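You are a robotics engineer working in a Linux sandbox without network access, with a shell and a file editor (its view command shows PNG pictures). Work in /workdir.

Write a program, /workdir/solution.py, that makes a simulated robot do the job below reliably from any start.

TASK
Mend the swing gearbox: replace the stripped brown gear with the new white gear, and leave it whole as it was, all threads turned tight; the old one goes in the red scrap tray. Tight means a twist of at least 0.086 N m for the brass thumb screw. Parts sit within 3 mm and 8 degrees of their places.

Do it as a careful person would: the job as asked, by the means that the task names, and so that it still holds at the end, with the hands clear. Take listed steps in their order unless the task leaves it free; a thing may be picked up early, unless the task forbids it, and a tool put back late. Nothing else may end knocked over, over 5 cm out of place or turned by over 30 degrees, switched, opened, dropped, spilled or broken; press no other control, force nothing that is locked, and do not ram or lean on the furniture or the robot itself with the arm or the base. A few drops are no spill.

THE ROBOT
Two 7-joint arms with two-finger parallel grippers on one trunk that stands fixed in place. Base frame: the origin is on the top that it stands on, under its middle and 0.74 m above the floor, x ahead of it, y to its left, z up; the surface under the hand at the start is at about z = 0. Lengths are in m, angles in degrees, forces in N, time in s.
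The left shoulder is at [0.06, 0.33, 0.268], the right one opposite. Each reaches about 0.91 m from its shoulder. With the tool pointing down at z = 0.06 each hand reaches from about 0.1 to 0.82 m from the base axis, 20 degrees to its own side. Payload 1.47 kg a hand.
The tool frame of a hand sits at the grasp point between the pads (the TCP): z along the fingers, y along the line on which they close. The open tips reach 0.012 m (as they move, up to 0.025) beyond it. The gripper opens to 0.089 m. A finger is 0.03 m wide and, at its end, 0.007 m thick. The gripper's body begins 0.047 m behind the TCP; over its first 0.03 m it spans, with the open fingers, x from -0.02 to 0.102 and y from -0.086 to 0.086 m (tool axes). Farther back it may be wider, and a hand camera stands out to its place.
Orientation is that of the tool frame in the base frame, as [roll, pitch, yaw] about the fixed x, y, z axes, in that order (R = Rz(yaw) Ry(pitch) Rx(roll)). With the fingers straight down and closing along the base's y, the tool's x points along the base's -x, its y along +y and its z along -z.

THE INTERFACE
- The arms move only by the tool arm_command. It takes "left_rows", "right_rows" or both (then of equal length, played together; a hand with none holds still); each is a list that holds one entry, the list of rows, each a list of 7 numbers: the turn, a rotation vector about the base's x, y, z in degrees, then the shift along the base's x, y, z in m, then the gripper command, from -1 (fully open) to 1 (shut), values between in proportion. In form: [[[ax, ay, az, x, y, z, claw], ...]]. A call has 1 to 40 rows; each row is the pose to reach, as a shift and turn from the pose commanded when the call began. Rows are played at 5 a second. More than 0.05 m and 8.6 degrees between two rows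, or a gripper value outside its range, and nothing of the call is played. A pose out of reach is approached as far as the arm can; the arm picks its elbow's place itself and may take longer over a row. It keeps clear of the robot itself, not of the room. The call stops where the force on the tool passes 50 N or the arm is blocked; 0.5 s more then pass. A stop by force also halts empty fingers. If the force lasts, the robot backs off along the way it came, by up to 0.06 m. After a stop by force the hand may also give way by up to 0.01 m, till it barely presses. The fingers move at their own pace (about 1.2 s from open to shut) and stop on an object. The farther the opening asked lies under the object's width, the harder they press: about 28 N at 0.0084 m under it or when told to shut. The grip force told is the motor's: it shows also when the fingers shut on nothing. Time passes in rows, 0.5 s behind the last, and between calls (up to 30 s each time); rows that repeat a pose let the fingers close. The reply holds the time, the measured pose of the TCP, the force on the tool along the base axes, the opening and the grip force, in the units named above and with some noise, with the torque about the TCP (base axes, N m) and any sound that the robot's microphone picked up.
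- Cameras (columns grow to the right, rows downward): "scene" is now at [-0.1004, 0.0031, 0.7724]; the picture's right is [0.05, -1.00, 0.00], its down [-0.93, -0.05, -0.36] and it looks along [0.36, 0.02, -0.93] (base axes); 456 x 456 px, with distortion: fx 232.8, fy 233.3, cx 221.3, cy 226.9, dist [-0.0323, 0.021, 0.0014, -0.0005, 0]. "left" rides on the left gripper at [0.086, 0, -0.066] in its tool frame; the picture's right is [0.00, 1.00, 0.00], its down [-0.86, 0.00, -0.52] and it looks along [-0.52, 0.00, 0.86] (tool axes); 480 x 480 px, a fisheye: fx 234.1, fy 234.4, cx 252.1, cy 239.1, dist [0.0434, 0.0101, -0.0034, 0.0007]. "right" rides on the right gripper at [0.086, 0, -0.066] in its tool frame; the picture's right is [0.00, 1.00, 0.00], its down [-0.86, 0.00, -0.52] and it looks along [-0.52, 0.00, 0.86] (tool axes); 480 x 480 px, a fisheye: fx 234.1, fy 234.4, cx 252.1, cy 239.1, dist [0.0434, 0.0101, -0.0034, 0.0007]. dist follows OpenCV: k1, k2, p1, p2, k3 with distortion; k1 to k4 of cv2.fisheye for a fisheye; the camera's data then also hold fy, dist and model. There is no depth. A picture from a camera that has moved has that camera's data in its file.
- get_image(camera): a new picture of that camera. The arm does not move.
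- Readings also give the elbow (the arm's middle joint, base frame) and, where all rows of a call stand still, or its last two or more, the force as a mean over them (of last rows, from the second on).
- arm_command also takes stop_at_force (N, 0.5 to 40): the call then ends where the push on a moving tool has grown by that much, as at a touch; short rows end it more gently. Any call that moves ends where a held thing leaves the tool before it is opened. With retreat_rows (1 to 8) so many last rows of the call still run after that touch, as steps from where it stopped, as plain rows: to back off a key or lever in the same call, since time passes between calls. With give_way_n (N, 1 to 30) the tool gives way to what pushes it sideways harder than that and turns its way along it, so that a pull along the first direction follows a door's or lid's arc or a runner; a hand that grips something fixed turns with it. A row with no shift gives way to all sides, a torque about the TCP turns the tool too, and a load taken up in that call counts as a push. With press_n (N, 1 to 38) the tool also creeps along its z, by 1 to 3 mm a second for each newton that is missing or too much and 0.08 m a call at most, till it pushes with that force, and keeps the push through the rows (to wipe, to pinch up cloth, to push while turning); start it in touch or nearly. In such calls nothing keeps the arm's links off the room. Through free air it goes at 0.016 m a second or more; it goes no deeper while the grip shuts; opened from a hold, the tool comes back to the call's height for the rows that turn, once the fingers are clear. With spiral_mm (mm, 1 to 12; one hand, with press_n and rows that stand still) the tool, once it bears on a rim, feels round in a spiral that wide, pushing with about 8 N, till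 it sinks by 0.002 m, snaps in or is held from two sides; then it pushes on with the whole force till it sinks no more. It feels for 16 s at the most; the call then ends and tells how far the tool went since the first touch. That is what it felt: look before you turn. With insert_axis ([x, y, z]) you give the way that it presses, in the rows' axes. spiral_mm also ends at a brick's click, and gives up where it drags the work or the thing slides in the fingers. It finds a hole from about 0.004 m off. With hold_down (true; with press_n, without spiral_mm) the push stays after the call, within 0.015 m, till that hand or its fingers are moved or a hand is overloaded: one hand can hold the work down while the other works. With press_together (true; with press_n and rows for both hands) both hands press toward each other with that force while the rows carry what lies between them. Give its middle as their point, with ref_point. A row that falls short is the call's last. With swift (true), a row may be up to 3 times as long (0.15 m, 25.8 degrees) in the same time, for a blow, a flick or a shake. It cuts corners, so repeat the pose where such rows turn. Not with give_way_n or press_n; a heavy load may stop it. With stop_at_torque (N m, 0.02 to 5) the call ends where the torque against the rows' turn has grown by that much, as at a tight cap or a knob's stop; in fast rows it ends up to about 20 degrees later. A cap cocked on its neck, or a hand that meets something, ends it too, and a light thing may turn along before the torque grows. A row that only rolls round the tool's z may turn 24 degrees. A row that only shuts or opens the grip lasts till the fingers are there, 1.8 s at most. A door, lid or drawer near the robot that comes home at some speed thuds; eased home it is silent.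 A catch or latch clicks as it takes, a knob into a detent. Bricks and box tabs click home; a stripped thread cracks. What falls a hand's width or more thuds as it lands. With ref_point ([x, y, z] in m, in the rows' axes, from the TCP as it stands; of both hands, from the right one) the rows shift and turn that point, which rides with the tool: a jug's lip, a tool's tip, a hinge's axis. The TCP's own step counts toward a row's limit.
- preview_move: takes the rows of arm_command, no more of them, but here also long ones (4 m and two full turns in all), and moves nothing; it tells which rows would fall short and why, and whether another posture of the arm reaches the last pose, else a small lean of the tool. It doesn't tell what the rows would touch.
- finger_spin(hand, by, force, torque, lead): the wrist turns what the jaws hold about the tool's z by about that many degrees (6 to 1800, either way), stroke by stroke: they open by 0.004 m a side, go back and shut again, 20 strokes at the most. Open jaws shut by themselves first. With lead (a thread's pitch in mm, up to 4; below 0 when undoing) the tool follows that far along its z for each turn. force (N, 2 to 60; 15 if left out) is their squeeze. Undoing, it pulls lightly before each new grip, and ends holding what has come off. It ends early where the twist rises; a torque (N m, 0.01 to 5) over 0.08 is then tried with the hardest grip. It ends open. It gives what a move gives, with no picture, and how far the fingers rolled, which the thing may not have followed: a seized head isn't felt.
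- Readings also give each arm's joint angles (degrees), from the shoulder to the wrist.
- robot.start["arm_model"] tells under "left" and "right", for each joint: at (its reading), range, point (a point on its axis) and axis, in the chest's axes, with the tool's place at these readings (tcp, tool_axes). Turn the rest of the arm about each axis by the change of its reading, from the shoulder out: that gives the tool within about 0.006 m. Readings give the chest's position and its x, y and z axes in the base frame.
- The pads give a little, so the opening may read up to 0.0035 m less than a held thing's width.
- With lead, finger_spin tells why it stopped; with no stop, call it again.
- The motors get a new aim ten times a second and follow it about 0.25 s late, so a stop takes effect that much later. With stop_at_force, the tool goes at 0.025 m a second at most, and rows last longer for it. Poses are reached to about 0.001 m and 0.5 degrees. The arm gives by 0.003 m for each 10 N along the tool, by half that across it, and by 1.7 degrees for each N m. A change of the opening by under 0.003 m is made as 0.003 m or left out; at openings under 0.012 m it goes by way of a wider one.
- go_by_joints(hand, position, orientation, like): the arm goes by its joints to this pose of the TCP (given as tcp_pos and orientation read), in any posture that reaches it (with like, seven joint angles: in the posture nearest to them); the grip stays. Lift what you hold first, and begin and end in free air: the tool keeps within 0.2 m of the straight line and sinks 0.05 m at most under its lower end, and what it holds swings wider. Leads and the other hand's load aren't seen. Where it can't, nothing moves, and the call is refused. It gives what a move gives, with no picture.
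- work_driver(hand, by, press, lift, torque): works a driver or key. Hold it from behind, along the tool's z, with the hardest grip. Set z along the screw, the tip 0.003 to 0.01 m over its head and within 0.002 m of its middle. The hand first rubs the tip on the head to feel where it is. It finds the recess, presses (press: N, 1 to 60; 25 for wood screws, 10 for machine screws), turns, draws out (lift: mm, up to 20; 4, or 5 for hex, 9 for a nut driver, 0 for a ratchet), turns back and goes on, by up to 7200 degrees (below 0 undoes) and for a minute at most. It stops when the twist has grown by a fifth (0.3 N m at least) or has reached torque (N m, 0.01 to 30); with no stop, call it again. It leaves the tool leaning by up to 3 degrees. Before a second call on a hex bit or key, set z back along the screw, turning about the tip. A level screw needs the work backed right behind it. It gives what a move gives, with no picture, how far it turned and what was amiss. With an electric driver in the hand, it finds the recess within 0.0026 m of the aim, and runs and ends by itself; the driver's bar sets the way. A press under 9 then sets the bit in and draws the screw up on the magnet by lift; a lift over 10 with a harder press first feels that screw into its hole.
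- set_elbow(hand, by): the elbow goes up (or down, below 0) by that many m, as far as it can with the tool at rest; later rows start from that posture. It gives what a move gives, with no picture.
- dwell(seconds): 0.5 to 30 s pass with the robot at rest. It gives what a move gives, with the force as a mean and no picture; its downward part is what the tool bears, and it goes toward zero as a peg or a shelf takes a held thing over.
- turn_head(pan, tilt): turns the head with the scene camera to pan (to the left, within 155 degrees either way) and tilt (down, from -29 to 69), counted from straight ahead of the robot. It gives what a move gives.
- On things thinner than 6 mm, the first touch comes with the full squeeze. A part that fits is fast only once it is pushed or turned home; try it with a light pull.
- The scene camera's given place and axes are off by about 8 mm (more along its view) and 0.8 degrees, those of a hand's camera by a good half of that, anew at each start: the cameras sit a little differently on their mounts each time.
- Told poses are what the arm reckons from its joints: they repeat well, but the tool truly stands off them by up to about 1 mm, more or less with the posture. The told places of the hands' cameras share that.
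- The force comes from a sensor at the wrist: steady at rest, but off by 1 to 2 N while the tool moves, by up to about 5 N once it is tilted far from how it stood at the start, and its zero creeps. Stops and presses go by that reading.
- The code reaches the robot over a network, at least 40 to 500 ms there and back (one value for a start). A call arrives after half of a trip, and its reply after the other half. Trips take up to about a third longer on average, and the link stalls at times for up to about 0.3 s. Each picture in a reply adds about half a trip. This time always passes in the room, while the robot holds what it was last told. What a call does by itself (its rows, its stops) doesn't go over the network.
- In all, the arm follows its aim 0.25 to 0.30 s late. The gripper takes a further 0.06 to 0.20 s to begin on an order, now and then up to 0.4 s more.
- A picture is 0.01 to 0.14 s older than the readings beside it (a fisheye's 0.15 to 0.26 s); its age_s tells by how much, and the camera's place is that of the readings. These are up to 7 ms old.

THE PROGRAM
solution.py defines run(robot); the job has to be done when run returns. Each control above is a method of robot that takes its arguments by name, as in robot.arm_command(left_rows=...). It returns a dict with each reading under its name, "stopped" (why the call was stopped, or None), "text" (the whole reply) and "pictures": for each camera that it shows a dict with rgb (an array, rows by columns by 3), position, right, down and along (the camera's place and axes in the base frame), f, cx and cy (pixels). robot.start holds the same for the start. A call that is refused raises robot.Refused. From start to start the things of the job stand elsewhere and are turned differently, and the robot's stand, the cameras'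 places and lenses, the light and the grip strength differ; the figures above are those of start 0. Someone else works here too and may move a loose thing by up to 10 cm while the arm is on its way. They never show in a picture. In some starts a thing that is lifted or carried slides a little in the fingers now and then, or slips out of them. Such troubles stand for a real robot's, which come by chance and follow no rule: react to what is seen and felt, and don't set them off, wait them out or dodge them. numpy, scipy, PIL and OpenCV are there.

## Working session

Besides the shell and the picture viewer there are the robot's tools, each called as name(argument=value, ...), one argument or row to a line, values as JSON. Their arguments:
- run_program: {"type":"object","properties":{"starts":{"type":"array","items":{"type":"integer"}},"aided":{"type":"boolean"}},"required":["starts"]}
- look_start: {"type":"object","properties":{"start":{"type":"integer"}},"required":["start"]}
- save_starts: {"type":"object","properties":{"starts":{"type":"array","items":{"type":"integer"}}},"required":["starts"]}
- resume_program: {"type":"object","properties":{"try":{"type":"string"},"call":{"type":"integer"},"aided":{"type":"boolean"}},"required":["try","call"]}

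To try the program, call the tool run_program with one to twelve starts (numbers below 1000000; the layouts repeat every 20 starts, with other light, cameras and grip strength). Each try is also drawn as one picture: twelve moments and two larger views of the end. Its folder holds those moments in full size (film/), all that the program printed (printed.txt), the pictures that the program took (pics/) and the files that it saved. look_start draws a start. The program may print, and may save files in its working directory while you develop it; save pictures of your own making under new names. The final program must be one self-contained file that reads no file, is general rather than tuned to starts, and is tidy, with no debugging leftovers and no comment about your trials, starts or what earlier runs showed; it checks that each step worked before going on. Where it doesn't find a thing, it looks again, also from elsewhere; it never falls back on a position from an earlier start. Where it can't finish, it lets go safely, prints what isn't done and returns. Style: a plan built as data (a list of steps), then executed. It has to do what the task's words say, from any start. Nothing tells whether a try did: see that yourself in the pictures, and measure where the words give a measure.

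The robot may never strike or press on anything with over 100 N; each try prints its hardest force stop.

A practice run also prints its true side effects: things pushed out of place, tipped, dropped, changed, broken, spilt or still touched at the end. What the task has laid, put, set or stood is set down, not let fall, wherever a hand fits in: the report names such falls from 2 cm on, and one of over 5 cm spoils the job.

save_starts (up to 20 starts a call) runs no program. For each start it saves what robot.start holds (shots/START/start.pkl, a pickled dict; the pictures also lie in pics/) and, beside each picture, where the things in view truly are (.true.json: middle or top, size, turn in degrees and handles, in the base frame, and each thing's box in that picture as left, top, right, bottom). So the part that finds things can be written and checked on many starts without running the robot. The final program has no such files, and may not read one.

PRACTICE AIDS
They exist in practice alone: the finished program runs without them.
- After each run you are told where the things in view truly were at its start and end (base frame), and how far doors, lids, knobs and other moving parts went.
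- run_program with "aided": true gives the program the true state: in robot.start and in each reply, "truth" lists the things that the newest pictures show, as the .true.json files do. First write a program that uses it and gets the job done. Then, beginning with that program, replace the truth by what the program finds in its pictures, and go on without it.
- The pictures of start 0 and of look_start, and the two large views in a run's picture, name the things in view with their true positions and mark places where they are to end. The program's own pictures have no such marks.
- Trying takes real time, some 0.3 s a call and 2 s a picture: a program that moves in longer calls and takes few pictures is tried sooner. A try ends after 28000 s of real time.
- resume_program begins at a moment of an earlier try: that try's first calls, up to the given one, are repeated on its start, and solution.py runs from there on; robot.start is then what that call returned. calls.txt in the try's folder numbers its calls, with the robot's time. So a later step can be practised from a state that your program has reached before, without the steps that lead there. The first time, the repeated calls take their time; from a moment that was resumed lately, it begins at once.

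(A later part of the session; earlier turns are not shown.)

run_program(
  starts=[2,3,6,7,9,11,13,14,16,17,18,19],
  aided=true,
)

```text
start 2: the program ran to its end; ended at 675 s after 290 calls; force stops 0; side effects: none; picture: runs/026_start2/film.png
truly, at the start (base frame, m): white gear middle [0.186, -0.126, 0.013], turned -101.0 degrees; cream gearbox cover middle [0.323, -0.133, 0.081], turned -90.0 degrees; brass thumb screw middle [0.283, -0.12, 0.081], turned -90.0 degrees; brass thumb screw middle [0.363, -0.12, 0.081], turned -90.0 degrees; black swing knob middle [0.323, -0.12, 0.105], turned -90.0 degrees; red scrap tray top [0.303, 0.135, 0.004], turned -90.0 degrees; screw block middle [0.368, -0.355, 0.009], turned -90.0 degrees; leaflet middle [0.573, -0.05, 0.133], turned -81.0 degrees; red scrap tray middle [0.303, 0.135, 0.012], turned -90.0 degrees; black dimmer knob middle [0.353, 0.295, 0.008], turned -90.0 degrees; cream fan regulator middle [0.273, 0.325, 0.02], turned -90.0 degrees; blue regulator knob middle [0.353, 0.355, 0.008], turned -55.0 degrees
truly, at the end (base frame, m): white gear middle [0.186, -0.126, 0.013], turned -101.0 degrees; cream gearbox cover middle [0.323, -0.133, 0.081], turned -90.0 degrees; brass thumb screw middle [0.369, -0.377, 0.024], turned -103.0 degrees; brass thumb screw middle [0.372, -0.129, 0.03], turned -96.0 degrees; black swing knob middle [0.233, -0.063, 0.01], turned -88.0 degrees; red scrap tray top [0.303, 0.135, 0.004], turned -90.0 degrees; leaflet middle [0.573, -0.05, 0.133], turned -81.0 degrees; screw block middle [0.368, -0.355, 0.009], turned -90.0 degrees; white socket module middle [0.273, 0.41, 0.015], turned -90.0 degrees; fan switchboard middle [0.333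, 0.6, 0.023], turned -90.0 degrees; grey dimmer module middle [0.353, 0.42, 0.02], turned -90.0 degrees; red scrap tray middle [0.303, 0.135, 0.012], turned -90.0 degrees; cream fan regulator middle [0.273, 0.325, 0.02], turned -90.0 degrees; blue regulator knob middle [0.353, 0.355, 0.008], turned -55.0 degrees; black dimmer knob middle [0.353, 0.295, 0.008], turned -90.0 degrees
30 Mishap: the knob slipped out of the fingers.
108 242 Mishap: the far screw slipped out of the fingers.
Mishap: the hand can't get at the far screw.
Mishap: the hand can't get at the far screw.
Mishap: the hand can't get at the far screw.
Mishap: the hand can't get at the far screw.
Mishap: the hand can't get at the far screw.
Mishap: the hand can't get at the far screw.
Mishap: the hand can't get at the far screw.
Stopped: it went wrong 8 times.
Not done: take the far screw out; lift the cover off; put the brown gear in the scrap tray; fit the white gear; put the cover on; put the far screw in; start the far screw's thread; put the near screw in; start the near screw's thread; tighten the near screw; tighten the far screw; put the knob on; press the knob home; check the work.

start 3: the program ran to its end; ended at 529 s after 269 calls; force stops 0; side effects: gb worn was dropped, not set down; picture: runs/026_start3/film.png
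truly, at the start (base frame, m): white gear middle [0.431, -0.069, 0.013], turned -171.0 degrees; cream gearbox cover middle [0.323, -0.133, 0.081], turned -90.0 degrees; brass thumb screw middle [0.283, -0.12, 0.081], turned -90.0 degrees; brass thumb screw middle [0.363, -0.12, 0.081], turned -90.0 degrees; black swing knob middle [0.323, -0.12, 0.105], turned -90.0 degrees; red scrap tray top [0.303, 0.135, 0.004], turned -90.0 degrees; screw block middle [0.368, -0.355, 0.009], turned -90.0 degrees; leaflet middle [0.602, -0.111, 0.133], turned -98.0 degrees; red scrap tray middle [0.303, 0.135, 0.012], turned -90.0 degrees; black dimmer knob middle [0.353, 0.295, 0.008], turned -90.0 degrees
truly, at the end (base frame, m): black crank gear middle [0.323, -0.144, 0.055], turned -90.0 degrees; white gear middle [0.431, -0.069, 0.013], turned -171.0 degrees; cream gearbox cover middle [0.16, 0.049, 0.009], turned -90.0 degrees; brass thumb screw middle [0.369, -0.377, 0.024], turned -102.0 degrees; brass thumb screw middle [0.369, -0.333, 0.024], turned -93.0 degrees; black swing knob middle [0.218, -0.042, 0.01], turned -90.0 degrees; stripped brown gear middle [0.156, -0.327, 0.013], turned 120.0 degrees; red scrap tray top [0.303, 0.135, 0.004], turned -90.0 degrees; white socket module middle [0.273, 0.41, 0.015], turned -90.0 degrees; screw block middle [0.368, -0.355, 0.009], turned -90.0 degrees; fan switchboard middle [0.333, 0.6, 0.023], turned -90.0 degrees; grey dimmer module middle [0.353, 0.42, 0.02], turned -90.0 degrees; cream fan regulator middle [0.273, 0.325, 0.02], turned -90.0 degrees; blue regulator knob middle [0.353, 0.355, 0.008], turned -55.0 degrees; cream duct ring middle [0.173, -0.87, 0.017], turned -90.0 degrees; black dimmer knob middle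 [0.353, 0.295, 0.008], turned -90.0 degrees
32 98 228 364 403 Mishap: the brown gear slipped out of the fingers.
Stopped: the brown gear is nowhere to be seen.
Not done: put the brown gear in the scrap tray; fit the white gear; put the cover on; put the far screw in; start the far screw's thread; put the near screw in; start the near screw's thread; tighten the near screw; tighten the far screw; put the knob on; press the knob home; check the work.

start 6: the program ran to its end; ended at 1120 s after 527 calls; force stops 0; side effects: none; picture: runs/026_start6/film.png
truly, at the start (base frame, m): white gear middle [0.373, -0.099, 0.013], turned -129.0 degrees; cream gearbox cover middle [0.273, -0.083, 0.081], turned -90.0 degrees; brass thumb screw middle [0.233, -0.07, 0.081], turned -90.0 degrees; brass thumb screw middle [0.313, -0.07, 0.081], turned -90.0 degrees; black swing knob middle [0.273, -0.07, 0.105], turned -90.0 degrees; red scrap tray top [0.253, 0.185, 0.004], turned -90.0 degrees; leaflet middle [0.512, 0.051, 0.133], turned -91.0 degrees; red scrap tray middle [0.253, 0.185, 0.012], turned -90.0 degrees; screw block middle [0.318, -0.305, 0.009], turned -90.0 degrees; black dimmer knob middle [0.303, 0.345, 0.008], turned -90.0 degrees
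truly, at the end (base frame, m): white gear middle [0.273, -0.07, 0.069], turned 140.0 degrees; cream gearbox cover middle [0.273, -0.084, 0.081], turned -90.0 degrees; brass thumb screw middle [0.233, -0.07, 0.081], turned 38.0 degrees; brass thumb screw middle [0.313, -0.07, 0.081], turned 15.0 degrees; black swing knob middle [0.273, -0.07, 0.105], turned -88.0 degrees; stripped brown gear middle [0.253, 0.187, 0.017], turned 89.0 degrees; red scrap tray top [0.253, 0.185, 0.004], turned -90.0 degrees; red scrap tray middle [0.253, 0.185, 0.012], turned -90.0 degrees; leaflet middle [0.512, 0.051, 0.133], turned -91.0 degrees; white socket module middle [0.223, 0.46, 0.015], turned -90.0 degrees; grey dimmer module middle [0.303, 0.47, 0.02], turned -90.0 degrees; black dimmer knob middle [0.303, 0.345, 0.008], turned -90.0 degrees; cream fan regulator middle [0.223, 0.375, 0.02], turned -90.0 degrees; blue regulator knob middle [0.303, 0.405, 0.008], turned -55.0 degrees; fan switchboard middle [0.283, 0.65, 0.023], turned -90.0 degrees
33 105 248 389 431 Mishap: the brown gear slipped out of the fingers.
550 606 656 703 741 776 816 928 1044 1086 1103 1115

start 7: the program ran to its end; ended at 763 s after 408 calls; force stops 0; side effects: none; picture: runs/026_start7/film.png
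truly, at the start (base frame, m): white gear middle [0.331, -0.146, 0.013], turned 81.0 degrees; cream gearbox cover middle [0.273, -0.083, 0.081], turned -90.0 degrees; brass thumb screw middle [0.233, -0.07, 0.081], turned -90.0 degrees; brass thumb screw middle [0.313, -0.07, 0.081], turned -90.0 degrees; black swing knob middle [0.273, -0.07, 0.105], turned -90.0 degrees; red scrap tray top [0.253, 0.185, 0.004], turned -90.0 degrees; leaflet middle [0.538, 0.045, 0.133], turned -101.0 degrees; screw block middle [0.318, -0.305, 0.009], turned -90.0 degrees; red scrap tray middle [0.253, 0.185, 0.012], turned -90.0 degrees; black dimmer knob middle [0.303, 0.345, 0.008], turned -90.0 degrees
truly, at the end (base frame, m): black crank gear middle [0.273, -0.094, 0.055], turned -90.0 degrees; white gear middle [0.28, -0.104, 0.068], turned 81.0 degrees; cream gearbox cover middle [0.136, 0.062, 0.009], turned -90.0 degrees; brass thumb screw middle [0.318, -0.327, 0.024], turned -107.0 degrees; brass thumb screw middle [0.318, -0.283, 0.024], turned -99.0 degrees; black swing knob middle [0.204, -0.049, 0.01], turned -90.0 degrees; stripped brown gear middle [0.252, 0.188, 0.017], turned -90.0 degrees; red scrap tray top [0.253, 0.185, 0.004], turned -90.0 degrees; screw block middle [0.318, -0.305, 0.009], turned -90.0 degrees; white socket module middle [0.223, 0.46, 0.015], turned -90.0 degrees; grey dimmer module middle [0.303, 0.47, 0.02], turned -90.0 degrees; cream fan regulator middle [0.223, 0.375, 0.02], turned -90.0 degrees; leaflet middle [0.538, 0.045, 0.133], turned -101.0 degrees; blue regulator knob middle [0.303, 0.405, 0.008], turned -55.0 degrees; fan switchboard middle [0.283, 0.65, 0.023], turned -90.0 degrees; black dimmer knob middle [0.303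, 0.345, 0.008], turned -90.0 degrees
27 Mishap: the knob slipped out of the fingers.
96 229 Mishap: the far screw slipped out of the fingers.
404 436 472 Mishap: the white gear slipped out of the fingers.
Mishap: the fingers came down on something.
Mishap: the fingers came down on something.
Mishap: the fingers came down on something.
Mishap: the fingers came down on something.
Stopped: the white gear is nowhere to be seen.
Not done: fit the white gear; put the cover on; put the far screw in; start the far screw's thread; put the near screw in; start the near screw's thread; tighten the near screw; tighten the far screw; put the knob on; press the knob home; check the work.

start 9: the program ran to its end; ended at 1273 s after 615 calls; force stops 0; side effects: none; picture: runs/026_start9/film.png
truly, at the start (base frame, m): white gear middle [0.187, -0.226, 0.013], turned 35.0 degrees; cream gearbox cover middle [0.323, -0.133, 0.081], turned -90.0 degrees; brass thumb screw middle [0.283, -0.12, 0.081], turned -90.0 degrees; brass thumb screw middle [0.363, -0.12, 0.081], turned -90.0 degrees; black swing knob middle [0.323, -0.12, 0.105], turned -90.0 degrees; red scrap tray top [0.303, 0.135, 0.004], turned -90.0 degrees; red scrap tray middle [0.303, 0.135, 0.012], turned -90.0 degrees; black dimmer knob middle [0.353, 0.295, 0.008], turned -90.0 degrees; screw block middle [0.368, -0.355, 0.009], turned -90.0 degrees; cream fan regulator middle [0.273, 0.325, 0.02], turned -90.0 degrees; blue regulator knob middle [0.353, 0.355, 0.008], turned -55.0 degrees; leaflet middle [0.616, -0.207, 0.133], turned -88.0 degrees; grey dimmer module middle [0.353, 0.42, 0.02], turned -90.0 degrees; white socket module middle [0.273, 0.41, 0.015], turned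 -90.0 degrees
truly, at the end (base frame, m): white gear middle [0.323, -0.12, 0.069], turned -134.0 degrees; cream gearbox cover middle [0.323, -0.133, 0.081], turned -90.0 degrees; brass thumb screw middle [0.283, -0.12, 0.081], turned 45.0 degrees; brass thumb screw middle [0.363, -0.12, 0.081], turned 33.0 degrees; black swing knob middle [0.323, -0.12, 0.105], turned -91.0 degrees; stripped brown gear middle [0.303, 0.134, 0.017], turned -90.0 degrees; red scrap tray top [0.303, 0.135, 0.004], turned -90.0 degrees; red scrap tray middle [0.303, 0.135, 0.012], turned -90.0 degrees; black dimmer knob middle [0.353, 0.295, 0.008], turned -90.0 degrees; white socket module middle [0.273, 0.41, 0.015], turned -90.0 degrees; cream fan regulator middle [0.273, 0.325, 0.02], turned -90.0 degrees; fan switchboard middle [0.333, 0.6, 0.023], turned -90.0 degrees; grey dimmer module middle [0.353, 0.42, 0.02], turned -90.0 degrees; blue regulator knob middle [0.353, 0.355, 0.008], turned -55.0 degrees
34 103 245 384 421 466 Mishap: the white gear slipped out of the fingers.
623 689 Mishap: the far screw slipped out of the fingers.
808 849 Mishap: the near screw slipped out of the fingers.
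932 973 1086 1198 1241 1256 1269

start 11: the program ran to its end; ended at 1023 s after 482 calls; force stops 0; side effects: none; picture: runs/026_start11/film.png
truly, at the start (base frame, m): white gear middle [0.265, 0.053, 0.013], turned 31.0 degrees; cream gearbox cover middle [0.323, -0.033, 0.081], turned -90.0 degrees; brass thumb screw middle [0.283, -0.02, 0.081], turned -90.0 degrees; brass thumb screw middle [0.363, -0.02, 0.081], turned -90.0 degrees; black swing knob middle [0.323, -0.02, 0.105], turned -90.0 degrees; red scrap tray top [0.303, 0.235, 0.004], turned -90.0 degrees; screw block middle [0.368, -0.255, 0.009], turned -90.0 degrees; leaflet middle [0.601, -0.108, 0.133], turned -86.0 degrees; red scrap tray middle [0.303, 0.235, 0.012], turned -90.0 degrees; black dimmer knob middle [0.353, 0.395, 0.008], turned -90.0 degrees; cream fan regulator middle [0.273, 0.425, 0.02], turned -90.0 degrees; blue regulator knob middle [0.353, 0.455, 0.008], turned -55.0 degrees
truly, at the end (base frame, m): white gear middle [0.323, -0.02, 0.069], turned -171.0 degrees; cream gearbox cover middle [0.323, -0.033, 0.081], turned -90.0 degrees; brass thumb screw middle [0.283, -0.02, 0.081], turned 28.0 degrees; brass thumb screw middle [0.363, -0.02, 0.081], turned 20.0 degrees; black swing knob middle [0.323, -0.02, 0.105], turned -90.0 degrees; stripped brown gear middle [0.303, 0.234, 0.017], turned -89.0 degrees; red scrap tray top [0.303, 0.235, 0.004], turned -90.0 degrees; red scrap tray middle [0.303, 0.235, 0.012], turned -90.0 degrees; white socket module middle [0.273, 0.51, 0.015], turned -90.0 degrees; black dimmer knob middle [0.353, 0.395, 0.008], turned -90.0 degrees; cream fan regulator middle [0.273, 0.425, 0.02], turned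 -90.0 degrees; grey dimmer module middle [0.353, 0.52, 0.02], turned -90.0 degrees; blue regulator knob middle [0.353, 0.455, 0.008], turned -55.0 degrees; fan switchboard middle [0.333, 0.7, 0.023], turned -90.0 degrees
30 97 229 367 408 Mishap: the brown gear slipped out of the fingers.
501 Mishap: the white gear slipped out of the fingers.
550 591 631 666 703 741 853 959 990 1004 1018

start 13: the program ran to its end; ended at 1518 s after 983 calls; force stops 0; side effects: none; picture: runs/026_start13/film.png
truly, at the start (base frame, m): white gear middle [0.117, -0.207, 0.013], turned -165.0 degrees; cream gearbox cover middle [0.323, -0.033, 0.081], turned -90.0 degrees; brass thumb screw middle [0.283, -0.02, 0.081], turned -90.0 degrees; brass thumb screw middle [0.363, -0.02, 0.081], turned -90.0 degrees; black swing knob middle [0.323, -0.02, 0.105], turned -90.0 degrees; red scrap tray top [0.303, 0.235, 0.004], turned -90.0 degrees; red scrap tray middle [0.303, 0.235, 0.012], turned -90.0 degrees; leaflet middle [0.611, 0.023, 0.133], turned -92.0 degrees; black dimmer knob middle [0.353, 0.395, 0.008], turned -90.0 degrees; screw block middle [0.368, -0.255, 0.009], turned -90.0 degrees; cream fan regulator middle [0.273, 0.425, 0.02], turned -90.0 degrees; blue regulator knob middle [0.353, 0.455, 0.008], turned -55.0 degrees
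truly, at the end (base frame, m): white gear middle [0.323, -0.02, 0.069], turned -154.0 degrees; cream gearbox cover middle [0.323, -0.033, 0.081], turned -92.0 degrees; brass thumb screw middle [0.339, -0.26, 0.014], turned 13.0 degrees; brass thumb screw middle [0.363, -0.02, 0.084], turned 148.0 degrees; black swing knob middle [0.106, -0.088, 0.01], turned 170.0 degrees; stripped brown gear middle [0.304, 0.234, 0.017], turned -90.0 degrees; red scrap tray top [0.303, 0.235, 0.004], turned -90.0 degrees; screw block middle [0.369, -0.255, 0.009], turned -87.0 degrees; white socket module middle [0.273, 0.51, 0.015], turned -90.0 degrees; cream fan regulator middle [0.273, 0.425, 0.02], turned -90.0 degrees; grey dimmer module middle [0.353, 0.52, 0.02], turned -90.0 degrees; blue regulator knob middle [0.353, 0.455, 0.008], turned -55.0 degrees; black dimmer knob middle [0.353, 0.395, 0.008], turned -90.0 degrees; fan switchboard middle [0.333, 0.7, 0.023], turned -90.0 degrees; leaflet middle [0.611, 0.023, 0.133], turned -92.0 degrees; red scrap tray middle [0.303, 0.235, 0.012], turned -90.0 degrees
27 Mishap: the knob slipped out of the fingers.
112 Mishap: the near screw slipped out of the fingers.
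474 605 639 672 Mishap: the white gear slipped out of the fingers.
941 982 1014 1052 Mishap: the near screw slipped out of the fingers.
Mishap: the fingers came down on something.
Mishap: the fingers came down on something.
Mishap: the fingers came down on something.
Mishap: the fingers came down on something.
Mishap: the fingers came down on something.
Mishap: the fingers came down on something.
Mishap: the fingers came down on something.
Stopped: it went wrong 8 times.
Not done: put the near screw in; start the near screw's thread; tighten the near screw; tighten the far screw; put the knob on; press the knob home; check the work.

start 14: the program ran to its end; ended at 682 s after 218 calls; force stops 1, the hardest at 50 N; side effects: none; picture: runs/026_start14/film.png
truly, at the start (base frame, m): white gear middle [0.153, -0.185, 0.013], turned 85.0 degrees; cream gearbox cover middle [0.323, -0.133, 0.081], turned -90.0 degrees; brass thumb screw middle [0.283, -0.12, 0.081], turned -90.0 degrees; brass thumb screw middle [0.363, -0.12, 0.081], turned -90.0 degrees; black swing knob middle [0.323, -0.12, 0.105], turned -90.0 degrees; red scrap tray top [0.303, 0.135, 0.004], turned -90.0 degrees; red scrap tray middle [0.303, 0.135, 0.012], turned -90.0 degrees; leaflet middle [0.598, -0.207, 0.133], turned -88.0 degrees; screw block middle [0.368, -0.355, 0.009], turned -90.0 degrees; black dimmer knob middle [0.353, 0.295, 0.008], turned -90.0 degrees; cream fan regulator middle [0.273, 0.325, 0.02], turned -90.0 degrees; blue regulator knob middle [0.353, 0.355, 0.008], turned -55.0 degrees
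truly, at the end (base frame, m): white gear middle [0.153, -0.185, 0.013], turned 85.0 degrees; cream gearbox cover middle [0.323, -0.133, 0.081], turned -90.0 degrees; brass thumb screw middle [0.283, -0.12, 0.081], turned -100.0 degrees; brass thumb screw middle [0.363, -0.12, 0.081], turned -90.0 degrees; black swing knob middle [0.285, -0.091, 0.033], turned -89.0 degrees; red scrap tray top [0.303, 0.135, 0.004], turned -90.0 degrees; red scrap tray middle [0.303, 0.135, 0.012], turned -90.0 degrees; white socket module middle [0.273, 0.41, 0.015], turned -90.0 degrees; fan switchboard middle [0.333, 0.6, 0.023], turned -90.0 degrees; grey dimmer module middle [0.353, 0.42, 0.02], turned -90.0 degrees; cream fan regulator middle [0.273, 0.325, 0.02], turned -90.0 degrees; screw block middle [0.368, -0.355, 0.009], turned -90.0 degrees; leaflet middle [0.598, -0.207, 0.133], turned -88.0 degrees; blue regulator knob middle [0.353, 0.355, 0.008], turned -55.0 degrees; black dimmer knob middle [0.353, 0.295, 0.008], turned -90.0 degrees
32 Mishap: the knob slipped out of the fingers.
Mishap: the fingers came down on something.
Mishap: the fingers came down on something.
Mishap: the fingers came down on something.
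Mishap: the fingers came down on something.
Mishap: the fingers came down on something.
Mishap: the arm fell short.
Mishap: the fingers came down on something.
Stopped: it went wrong 8 times.
Not done: pull the knob off; take the near screw out; take the far screw out; lift the cover off; put the brown gear in the scrap tray; fit the white gear; put the cover on; put the far screw in; start the far screw's thread; put the near screw in; start the near screw's thread; tighten the near screw; tighten the far screw; put the knob on; press the knob home; check the work.

start 16: the program ran to its end; ended at 1231 s after 654 calls; force stops 0; side effects: none; picture: runs/026_start16/film.png
truly, at the start (base frame, m): white gear middle [0.103, -0.16, 0.013], turned 130.0 degrees; cream gearbox cover middle [0.323, -0.033, 0.081], turned -90.0 degrees; brass thumb screw middle [0.283, -0.02, 0.081], turned -90.0 degrees; brass thumb screw middle [0.363, -0.02, 0.081], turned -90.0 degrees; black swing knob middle [0.323, -0.02, 0.105], turned -90.0 degrees; red scrap tray top [0.303, 0.235, 0.004], turned -90.0 degrees; leaflet middle [0.511, 0.105, 0.133], turned -89.0 degrees; red scrap tray middle [0.303, 0.235, 0.012], turned -90.0 degrees; screw block middle [0.368, -0.255, 0.009], turned -90.0 degrees; black dimmer knob middle [0.353, 0.395, 0.008], turned -90.0 degrees; cream fan regulator middle [0.273, 0.425, 0.02], turned -90.0 degrees
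truly, at the end (base frame, m): white gear middle [0.323, -0.02, 0.069], turned 154.0 degrees; cream gearbox cover middle [0.323, -0.033, 0.081], turned -90.0 degrees; brass thumb screw middle [0.283, -0.02, 0.081], turned 44.0 degrees; brass thumb screw middle [0.363, -0.02, 0.081], turned -176.0 degrees; black swing knob middle [0.323, -0.02, 0.105], turned -90.0 degrees; stripped brown gear middle [0.303, 0.234, 0.017], turned -90.0 degrees; red scrap tray top [0.303, 0.235, 0.004], turned -90.0 degrees; red scrap tray middle [0.303, 0.235, 0.012], turned -90.0 degrees; leaflet middle [0.511, 0.105, 0.133], turned -89.0 degrees; white socket module middle [0.273, 0.51, 0.015], turned -90.0 degrees; black dimmer knob middle [0.353, 0.395, 0.008], turned -90.0 degrees; cream fan regulator middle [0.273, 0.425, 0.02], turned -90.0 degrees; grey dimmer module middle [0.353, 0.52, 0.02], turned -90.0 degrees; blue regulator knob middle [0.353, 0.455, 0.008], turned -55.0 degrees; fan switchboard middle [0.333, 0.7, 0.023], turned -90.0 degrees
28 94 224 Mishap: the far screw slipped out of the fingers.
491 530 569 Mishap: the white gear slipped out of the fingers.
671 708 Mishap: the far screw slipped out of the fingers.
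804 841 Mishap: the near screw slipped out of the fingers.
922 956 1062 1166 1202 1215 1226

start 17: the program ran to its end; ended at 828 s after 464 calls; force stops 0; side effects: none; picture: runs/026_start17/film.png
truly, at the start (base frame, m): white gear middle [0.419, -0.188, 0.013], turned 172.0 degrees; cream gearbox cover middle [0.323, -0.233, 0.081], turned -90.0 degrees; brass thumb screw middle [0.283, -0.22, 0.081], turned -90.0 degrees; brass thumb screw middle [0.363, -0.22, 0.081], turned -90.0 degrees; black swing knob middle [0.323, -0.22, 0.105], turned -90.0 degrees; red scrap tray top [0.303, 0.035, 0.004], turned -90.0 degrees; screw block middle [0.368, -0.455, 0.009], turned -90.0 degrees; leaflet middle [0.589, -0.248, 0.133], turned -78.0 degrees; red scrap tray middle [0.303, 0.035, 0.012], turned -90.0 degrees; black dimmer knob middle [0.353, 0.195, 0.008], turned -90.0 degrees; blue regulator knob middle [0.353, 0.255, 0.008], turned -55.0 degrees; cream fan regulator middle [0.273, 0.225, 0.02], turned -90.0 degrees
truly, at the end (base frame, m): black crank gear middle [0.323, -0.244, 0.055], turned -90.0 degrees; white gear middle [0.461, -0.202, 0.011], turned -72.0 degrees; cream gearbox cover middle [0.157, -0.04, 0.009], turned -90.0 degrees; brass thumb screw middle [0.368, -0.432, 0.024], turned 15.0 degrees; brass thumb screw middle [0.369, -0.477, 0.024], turned -79.0 degrees; black swing knob middle [0.218, -0.125, 0.01], turned -90.0 degrees; stripped brown gear middle [0.303, 0.034, 0.017], turned -90.0 degrees; red scrap tray top [0.303, 0.035, 0.004], turned -90.0 degrees; leaflet middle [0.589, -0.248, 0.133], turned -78.0 degrees; fan switchboard middle [0.333, 0.5, 0.023], turned -90.0 degrees; screw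 block middle [0.368, -0.455, 0.009], turned -90.0 degrees; white socket module middle [0.273, 0.31, 0.015], turned -90.0 degrees; red scrap tray middle [0.303, 0.035, 0.012], turned -90.0 degrees; grey dimmer module middle [0.353, 0.32, 0.02], turned -90.0 degrees; cream fan regulator middle [0.273, 0.225, 0.02], turned -90.0 degrees; blue regulator knob middle [0.353, 0.255, 0.008], turned -55.0 degrees
33 97 Mishap: the near screw slipped out of the fingers.
330 453 488 522 Mishap: the white gear slipped out of the fingers.
Mishap: the hand can't get at the white gear.
Mishap: the hand can't get at the white gear.
Mishap: the hand can't get at the white gear.
Mishap: the hand can't get at the white gear.
Mishap: the hand can't get at the white gear.
Mishap: the hand can't get at the white gear.
Mishap: the hand can't get at the white gear.
Stopped: it went wrong 8 times.
Not done: fit the white gear; put the cover on; put the far screw in; start the far screw's thread; put the near screw in; start the near screw's thread; tighten the near screw; tighten the far screw; put the knob on; press the knob home; check the work.

start 18: the program ran to its end; ended at 1212 s after 696 calls; force stops 0; side effects: none; picture: runs/026_start18/film.png
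truly, at the start (base frame, m): white gear middle [0.328, -0.255, 0.013], turned -69.0 degrees; cream gearbox cover middle [0.323, -0.133, 0.081], turned -90.0 degrees; brass thumb screw middle [0.283, -0.12, 0.081], turned -90.0 degrees; brass thumb screw middle [0.363, -0.12, 0.081], turned -90.0 degrees; black swing knob middle [0.323, -0.12, 0.105], turned -90.0 degrees; red scrap tray top [0.303, 0.135, 0.004], turned -90.0 degrees; red scrap tray middle [0.303, 0.135, 0.012], turned -90.0 degrees; leaflet middle [0.587, -0.103, 0.133], turned -77.0 degrees; black dimmer knob middle [0.353, 0.295, 0.008], turned -90.0 degrees; blue regulator knob middle [0.353, 0.355, 0.008], turned -55.0 degrees; cream fan regulator middle [0.273, 0.325, 0.02], turned -90.0 degrees; screw block middle [0.368, -0.355, 0.009], turned -90.0 degrees; grey dimmer module middle [0.353, 0.42, 0.02], turned -90.0 degrees; white socket module middle [0.273, 0.41, 0.015], turned -90.0 degrees
truly, at the end (base frame, m): white gear middle [0.323, -0.12, 0.069], turned -44.0 degrees; cream gearbox cover middle [0.323, -0.133, 0.081], turned -90.0 degrees; brass thumb screw middle [0.283, -0.12, 0.081], turned -31.0 degrees; brass thumb screw middle [0.363, -0.12, 0.081], turned -56.0 degrees; black swing knob middle [0.323, -0.12, 0.105], turned -90.0 degrees; stripped brown gear middle [0.303, 0.135, 0.017], turned -90.0 degrees; red scrap tray top [0.303, 0.135, 0.004], turned -90.0 degrees; red scrap tray middle [0.303, 0.135, 0.012], turned -90.0 degrees; black dimmer knob middle [0.353, 0.295, 0.008], turned -90.0 degrees; white socket module middle [0.273, 0.41, 0.015], turned -90.0 degrees; cream fan regulator middle [0.273, 0.325, 0.02], turned -90.0 degrees; fan switchboard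 middle [0.333, 0.6, 0.023], turned -90.0 degrees; grey dimmer module middle [0.353, 0.42, 0.02], turned -90.0 degrees; blue regulator knob middle [0.353, 0.355, 0.008], turned -55.0 degrees; leaflet middle [0.587, -0.103, 0.133], turned -77.0 degrees
27 90 212 362 393 425 Mishap: the white gear slipped out of the fingers.
573 613 Mishap: the far screw slipped out of the fingers.
698 732 Mishap: the near screw slipped out of the fingers.
916 952 1052 1153 1187 1199 1208

start 19: the program ran to its end; ended at 1216 s after 682 calls; force stops 0; side effects: none; picture: runs/026_start19/film.png
truly, at the start (base frame, m): white gear middle [0.126, -0.142, 0.013], turned -151.0 degrees; cream gearbox cover middle [0.323, -0.183, 0.081], turned -90.0 degrees; brass thumb screw middle [0.283, -0.17, 0.081], turned -90.0 degrees; brass thumb screw middle [0.363, -0.17, 0.081], turned -90.0 degrees; black swing knob middle [0.323, -0.17, 0.105], turned -90.0 degrees; red scrap tray top [0.303, 0.085, 0.004], turned -90.0 degrees; screw block middle [0.368, -0.405, 0.009], turned -90.0 degrees; leaflet middle [0.615, -0.09, 0.133], turned -89.0 degrees; red scrap tray middle [0.303, 0.085, 0.012], turned -90.0 degrees; black dimmer knob middle [0.353, 0.245, 0.008], turned -90.0 degrees
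truly, at the end (base frame, m): white gear middle [0.323, -0.17, 0.069], turned -150.0 degrees; cream gearbox cover middle [0.323, -0.183, 0.08], turned -89.0 degrees; brass thumb screw middle [0.283, -0.17, 0.081], turned -67.0 degrees; brass thumb screw middle [0.363, -0.17, 0.081], turned 47.0 degrees; black swing knob middle [0.323, -0.17, 0.105], turned -92.0 degrees; stripped brown gear middle [0.303, 0.084, 0.017], turned -90.0 degrees; red scrap tray top [0.303, 0.085, 0.004], turned -90.0 degrees; red scrap tray middle [0.303, 0.085, 0.012], turned -90.0 degrees; black dimmer knob middle [0.353, 0.245, 0.008], turned -90.0 degrees; cream fan regulator middle [0.273, 0.275, 0.02], turned -90.0 degrees; fan switchboard middle [0.333, 0.55, 0.023], turned -90.0 degrees; white socket module middle [0.273, 0.36, 0.015], turned -90.0 degrees; leaflet middle [0.615, -0.09, 0.133], turned -89.0 degrees; blue regulator knob middle [0.353, 0.305, 0.008], turned -55.0 degrees; grey dimmer module middle [0.353, 0.37, 0.02], turned -90.0 degrees
27 90 224 345 376 411 448 487 521 555 Mishap: the near screw slipped out of the fingers.
Mishap: the near screw slipped out of the fingers.
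Mishap: the near screw slipped out of the fingers.
Mishap: the near screw slipped out of the fingers.
910 944 1053 1151 1179 1203 1212
```

```bash
cd /workdir; python3 dev/sum.py 026_start13 | cut -c1-230 | awk 'NR>1' | grep -v "^ s[0-9] " | head -30; grep -n "Mishap: the fingers came" runs/026_start13/trace.txt | head -2; python3 dev/sum.py 026_start19 | cut -c1-230 | head -50
```

```text
 s10 [820] == DROP near screw from [370.0, -278.0, 86.0] rel [46.0, -258.0, 86.0] -> [([339.0, -260.0, 14.0], 180), ([363.0, -20.0, 84.0], 0)]
 s10 [820] == Mishap: the near screw slipped out of the fingers.
 s10 [836]   find_fallen (5.3s) ('near screw', 3, 'merit 1.67 at [339.5, -260.3, 14.0] lean 180 az 0 ERR [0.5, -0.3, 0.0] true yaw 13.0 tilt 180')
 s10 [836]   choose_grip (15.6s) ('near screw', [340.5, -260.3, 31.8], [-179.9, 15.0], 0.018, 'handy')
 s10 [840]   choose_grip (15.6s) ('near screw', [340.1, -260.5, 31.8], [-179.9, 15.0], 0.018, 'handy')
 s10 [844] == Mishap: the fingers came down on something.
 s10 [859]   find_fallen (5.3s) ('near screw', 3, 'merit 1.62 at [339.4, -260.6, 14.0] lean 180 az -0 ERR [0.4, -0.6, 0.0] true yaw 13.0 tilt 180')
 s10 [859]   choose_grip (15.2s) ('near screw', [340.3, -260.6, 31.8], [-179.9, 15.0], 0.018, 'handy')
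 s10 [863]   choose_grip (15.2s) ('near screw', [340.5, -260.2, 31.8], [-179.9, 15.0], 0.018, 'handy')
 s10 [867] == Mishap: the fingers came down on something.
 s10 [882]   find_fallen (5.2s) ('near screw', 3, 'merit 1.60 at [339.5, -260.2, 14.0] lean 180 az -0 ERR [0.5, -0.2, 0.0] true yaw 13.0 tilt 180')
 s10 [882]   choose_grip (15.2s) ('near screw', [340.4, -260.2, 31.8], [-179.9, 15.0], 0.018, 'handy')
 s10 [886]   choose_grip (15.2s) ('near screw', [340.7, -259.9, 31.8], [-179.9, 15.0], 0.018, 'handy')
 s10 [890] == Mishap: the fingers came down on something.
 s10 [905]   find_fallen (5.5s) ('near screw', 3, 'merit 1.65 at [339.5, -260.6, 14.0] lean 180 az -0 ERR [0.5, -0.6, 0.0] true yaw 13.0 tilt 180')
 s10 [905]   choose_grip (15.3s) ('near screw', [340.4, -260.6, 31.8], [-179.9, 15.0], 0.018, 'handy')
 s10 [909]   choose_grip (15.3s) ('near screw', [340.7, -259.7, 31.8], [-179.9, 15.0], 0.018, 'handy')
 s10 [913] == Mishap: the fingers came down on something.
 s10 [928]   find_fallen (5.4s) ('near screw', 3, 'merit 1.69 at [339.6, -260.4, 14.0] lean 180 az 0 ERR [0.6, -0.4, 0.0] true yaw 13.0 tilt 180')
 s10 [928]   choose_grip (15.2s) ('near screw', [340.5, -260.4, 31.8], [-179.9, 15.0], 0.018, 'handy')
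 s10 [932]   choose_grip (15.2s) ('near screw', [340.0, -260.8, 31.8], [-179.9, 15.0], 0.018, 'handy')
 s10 [936] == Mishap: the fingers came down on something.
 s10 [951]   find_fallen (5.4s) ('near screw', 3, 'merit 1.61 at [339.7, -261.0, 14.0] lean 180 az -0 ERR [0.7, -1.0, 0.0] true yaw 13.0 tilt 180')
 s10 [951]   choose_grip (15.4s) ('near screw', [340.6, -261.0, 31.8], [-179.9, 15.0], 0.018, 'handy')
 s10 [955]   choose_grip (15.2s) ('near screw', [340.4, -260.5, 31.8], [-179.9, 15.0], 0.018, 'handy')
 s10 [959] == Mishap: the fingers came down on something.
 s10 [974]   find_fallen (5.3s) ('near screw', 3, 'merit 1.69 at [339.3, -260.4, 14.0] lean 180 az -0 ERR [0.3, -0.4, 0.0] true yaw 13.0 tilt 180')
 s10 [974]   choose_grip (15.3s) ('near screw', [340.3, -260.4, 31.8], [-179.9, 15.0], 0.018, 'handy')
 s10 [978]   choose_grip (15.1s) ('near screw', [340.5, -260.6, 31.8], [-179.9, 15.0], 0.018, 'handy')
 s10 [982] == Mishap: the fingers came down on something.
949:== Mishap: the fingers came down on something.
972:== Mishap: the fingers came down on something.
#### 026_start19
 s0 [21]   measure_gearbox (1.6s) (6, 0.72, [322.9, -169.7], -0.52, [-1.0, 0.3, -2.2], 'ERR [-0.1, 0.3, 0.0] true yaw -90.0 tilt 0')
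 s10  [333] t572.4 arm_command n11  p[319.3, -279.7, 148.3] o[179.7, 0.0, 89.5] F[-0.1, 0.0, 0.7] Tz0.03 w0.0 heard: thud; stopped in row 7 (right hand): the held thing left the tool; the commanded pose is now the measured one
 s10 [333] == Mishap: the near screw slipped out of the fingers.
 s10 [351]   find_fallen (5.8s) ('near screw', 3, 'merit 1.55 at [305.9, -245.7, 7.1] lean 67 az -71 ERR [-0.1, -0.7, 0.1] true yaw -127.0 tilt 67')
 s10 [368] == DROP near screw from [285.0, -165.0, 113.0] rel [-38.0, 4.0, 113.0] -> [([200.0, -204.0, 7.0], 67), ([363.0, -170.0, 84.0], 0)]
 s10 [368] == Mishap: the near screw slipped out of the fingers.
 s10 [391]   find_fallen (5.9s) ('near screw', 3, 'merit 1.67 at [199.4, -204.6, 7.1] lean 67 az -37 ERR [-0.6, -0.6, 0.1] true yaw -118.0 tilt 67')
 s10 [396]   choose_grip (4.5s) ('near screw', [209.0, -211.8, 29.3], [-217.2, 15.0], 0.018, 'mat')
 s10 [430]   find_fallen (6.2s) ('near screw', 3, 'merit 1.78 at [320.1, -295.1, 14.0] lean 0 az -0 ERR [0.1, -0.1, 0.0] true yaw 22.0 tilt 0')
 s10  [442] t730.7 arm_command n14  p[319.9, -294.0, 97.3] o[179.9, -0.2, 89.4] F[-0.3, -0.4, 0.3] Tz0.04 w0.0 stopped in row 8 (right hand): the held thing left the tool; the commanded pose is now the measured one
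 s10 [442] == Mishap: the near screw slipped out of the fingers.
 s10 [457]   find_fallen (6.2s) ('near screw', 3, 'merit 1.80 at [319.3, -295.1, 14.0] lean 0 az 0 ERR [0.3, -0.1, 0.0] true yaw 13.0 tilt 0')
 s10  [473] t769.1 arm_command n14  p[318.9, -295.2, 81.8] o[-179.9, 0.0, 89.5] F[0.1, -0.4, 0.2] Tz0.04 w0.0 stopped in row 6 (right hand): the held thing left the tool; the commanded pose is now the measured one
 s10 [473] == Mishap: the near screw slipped out of the fingers.
 s10 [491]   find_fallen (6.2s) ('near screw', 3, 'merit 1.70 at [356.5, -275.8, 14.0] lean 180 az 0 ERR [-0.5, 0.2, 0.0] true yaw -137.0 tilt 180')
 s10 [491]   choose_grip (6.5s) ('near screw', [359.4, -276.6, 31.1], [-195.5, 8.0], 0.018, 'handy')
 s10 [496]   choose_grip (6.7s) ('near screw', [359.4, -276.5, 31.1], [-195.5, 8.0], 0.018, 'handy')
 s10 [531]   find_fallen (5.1s) ('near screw', 3, 'merit 1.74 at [445.5, -248.4, 7.1] lean 67 az -85 ERR [-0.5, -0.4, 0.1] true yaw -169.0 tilt 68')
 s10  [554] t904.8 arm_command n2 {'press_n': 6, 'spiral_mm': 3, 'insert_axis': [0, 0, -1]} p[283.0, -159.9, 112.3] o[-179.7, 15.6, 89.6] F[-0.1, -0.4, 0.8] Tz0.02 w0.0175 stopped in row 2 (right hand): it sank and bears again, or
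 s10 [556]   sink (0.0s) (np.True_, [-0.1, -4.2, 0.8])
 steps done 17
```

```bash
cd /workdir; grep -n "choose_grip\|find_fallen\|Mishap\|passed its limit\|DROP" runs/026_start14/trace.txt | cut -c1-330 | head -40; grep -n -B6 -A3 "arm fell short" runs/026_start14/trace.txt | cut -c1-420;  grep -n "find_fallen\|DROP\|preview" runs/026_start17/trace.txt | cut -c1-250 | tail -5
```

```text
53:  choose_grip (0.2s) ('knob', [323.3, -120.1, 122.3], [-90.3, 0.0], 0.0198, 'mat')
58:  choose_grip (0.1s) ('knob', [323.1, -120.1, 122.3], [-90.3, 0.0], 0.0198, 'mat')
72:== DROP knob from [284.0, -91.0, 123.0] rel [-39.0, 29.0, 123.0] -> [([285.0, -91.0, 33.0], 0)]
73:== Mishap: the knob slipped out of the fingers.
88:  find_fallen (4.6s) ('knob', 3, 'merit 1.80 at [284.9, -91.5, 32.0] lean 0 az -1 ERR [-0.1, -0.5, -1.0] true yaw -89.0 tilt 0')
89:  choose_grip (22.4s) ('knob', [274.0, -85.1, 47.3], [-210.3, -25.0], 0.0198, 'mat')
95:  choose_grip (23.8s) ('knob', [273.7, -85.0, 47.3], [-210.3, -25.0], 0.0198, 'mat')
100:== Mishap: the fingers came down on something.
115:  find_fallen (4.7s) ('knob', 3, 'merit 1.79 at [284.8, -91.3, 32.0] lean 0 az -1 ERR [-0.2, -0.3, -1.0] true yaw -89.0 tilt 0')
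116:  choose_grip (23.3s) ('knob', [273.9, -85.0, 47.3], [-210.3, -25.0], 0.0198, 'mat')
122:  choose_grip (22.7s) ('knob', [273.7, -84.6, 47.3], [-210.3, -25.0], 0.0198, 'mat')
126:== Mishap: the fingers came down on something.
141:  find_fallen (4.9s) ('knob', 3, 'merit 1.75 at [284.8, -91.3, 32.0] lean 0 az -1 ERR [-0.2, -0.3, -1.0] true yaw -89.0 tilt 0')
142:  choose_grip (22.5s) ('knob', [273.9, -85.0, 47.3], [-210.3, -25.0], 0.0198, 'mat')
148:  choose_grip (24.1s) ('knob', [273.8, -85.1, 47.3], [-210.3, -25.0], 0.0198, 'mat')
152:== Mishap: the fingers came down on something.
167:  find_fallen (4.9s) ('knob', 3, 'merit 1.76 at [284.4, -91.2, 32.0] lean 0 az -0 ERR [-0.6, -0.2, -1.0] true yaw -89.0 tilt 0')
168:  choose_grip (24.7s) ('knob', [273.5, -84.9, 47.3], [-210.3, -25.0], 0.0198, 'mat')
174:  choose_grip (24.9s) ('knob', [273.9, -84.9, 47.3], [-210.3, -25.0], 0.0198, 'mat')
178:== Mishap: the fingers came down on something.
193:  find_fallen (5.1s) ('knob', 3, 'merit 1.76 at [284.6, -91.1, 32.0] lean 0 az -1 ERR [-0.4, -0.1, -1.0] true yaw -89.0 tilt 0')
194:  choose_grip (25.3s) ('knob', [273.6, -84.7, 47.3], [-210.3, -25.0], 0.0198, 'mat')
200:  choose_grip (23.6s) ('knob', [273.3, -84.6, 47.3], [-210.3, -25.0], 0.0198, 'mat')
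204:== Mishap: the fingers came down on something.
219:  find_fallen (4.6s) ('knob', 3, 'merit 1.85 at [284.8, -91.1, 32.0] lean 0 az -1 ERR [-0.2, -0.1, -1.0] true yaw -89.0 tilt 0')
220:  choose_grip (21.8s) ('knob', [273.9, -84.7, 47.3], [-210.3, -25.0], 0.0198, 'mat')
223:   [191] t592.5 arm_command n3  p[273.8, -80.1, 109.2] o[179.9, -24.9, -30.0] F[-0.2, -0.1, -0.3] Tz0.01 w0.0296 stops so far: 1, the hardest at 50 N; stopped in row 3 (right hand): the force on the tool passed its limit at 50 N (the readings are from after the stop); the commanded pose is now the measured one
224:== Mishap: the arm fell short.
239:  find_fallen (4.4s) ('knob', 3, 'merit 1.77 at [284.8, -91.3, 32.0] lean 0 az -0 ERR [-0.2, -0.3, -1.0] true yaw -89.0 tilt 0')
240:  choose_grip (22.2s) ('knob', [273.8, -84.9, 47.3], [-210.3, -25.0], 0.0198, 'mat')
246:  choose_grip (22.3s) ('knob', [273.7, -84.9, 47.3], [-210.3, -25.0], 0.0198, 'mat')
250:== Mishap: the fingers came down on something.
218-   [187] look
219-  find_fallen (4.6s) ('knob', 3, 'merit 1.85 at [284.8, -91.1, 32.0] lean 0 az -1 ERR [-0.2, -0.1, -1.0] true yaw -89.0 tilt 0')
220-  choose_grip (21.8s) ('knob', [273.9, -84.7, 47.3], [-210.3, -25.0], 0.0198, 'mat')
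221-   [189] t589.2 arm_command n4  p[273.9, -84.8, 162.0] o[-180.0, 0.1, -30.5] F[0.2, 0.2, -0.2] Tz0.0 w0.0296 
222-   [190] t590.8 arm_command n4  p[274.3, -84.8, 161.9] o[-179.9, -25.0, -30.6] F[0.0, 0.2, 0.0] Tz-0.01 w0.0296 
223-   [191] t592.5 arm_command n3  p[273.8, -80.1, 109.2] o[179.9, -24.9, -30.0] F[-0.2, -0.1, -0.3] Tz0.01 w0.0296 stops so far: 1, the hardest at 50 N; stopped in row 3 (right hand): the force on the tool passed its limit at 50 N (the readings are from after the stop); the commanded pose is now the measured one
224:== Mishap: the arm fell short.
225-   [192] t594.3 arm_command n5  p[273.8, -80.2, 128.9] o[180.0, -24.9, -30.0] F[0.2, 0.2, -0.3] Tz-0.01 w0.0296 stops so far: 1, the hardest at 50 N
226-   [194] t595.9 arm_command n2  p[273.4, -80.8, 170.1] o[-179.8, -25.3, -30.1] F[-0.1, 0.1, 0.2] Tz0.01 w0.0296 stops so far: 1, the hardest at 50 N
227-   [195] t597.6 arm_command n4  p[274.3, -79.7, 170.4] o[-179.7, 0.0, -30.0] F[0.1, 0.7, -0.4] Tz0.01 w0.0496 stops so far: 1, the hardest at 50 N
449:  find_fallen (6.3s) ('white gear', 3, 'merit 1.73 at [461.2, -201.4, 10.9] lean 109 az -160 ERR [0.2, 0.6, -0.1] true yaw -72.0 tilt 110')
469:  find_fallen (6.6s) ('white gear', 3, 'merit 1.74 at [461.1, -202.1, 10.9] lean 109 az -163 ERR [0.1, -0.1, -0.1] true yaw -72.0 tilt 110')
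489:  find_fallen (6.7s) ('white gear', 3, 'merit 1.84 at [461.2, -202.7, 10.9] lean 109 az -162 ERR [0.2, -0.7, -0.1] true yaw -72.0 tilt 110')
509:  find_fallen (6.1s) ('white gear', 3, 'merit 1.80 at [461.0, -202.0, 10.9] lean 109 az -163 ERR [0.0, 0.0, -0.1] true yaw -72.0 tilt 110')
529:  find_fallen (6.7s) ('white gear', 3, 'merit 1.74 at [461.3, -201.4, 10.9] lean 109 az -163 ERR [0.3, 0.6, -0.1] true yaw -72.0 tilt 110')
```

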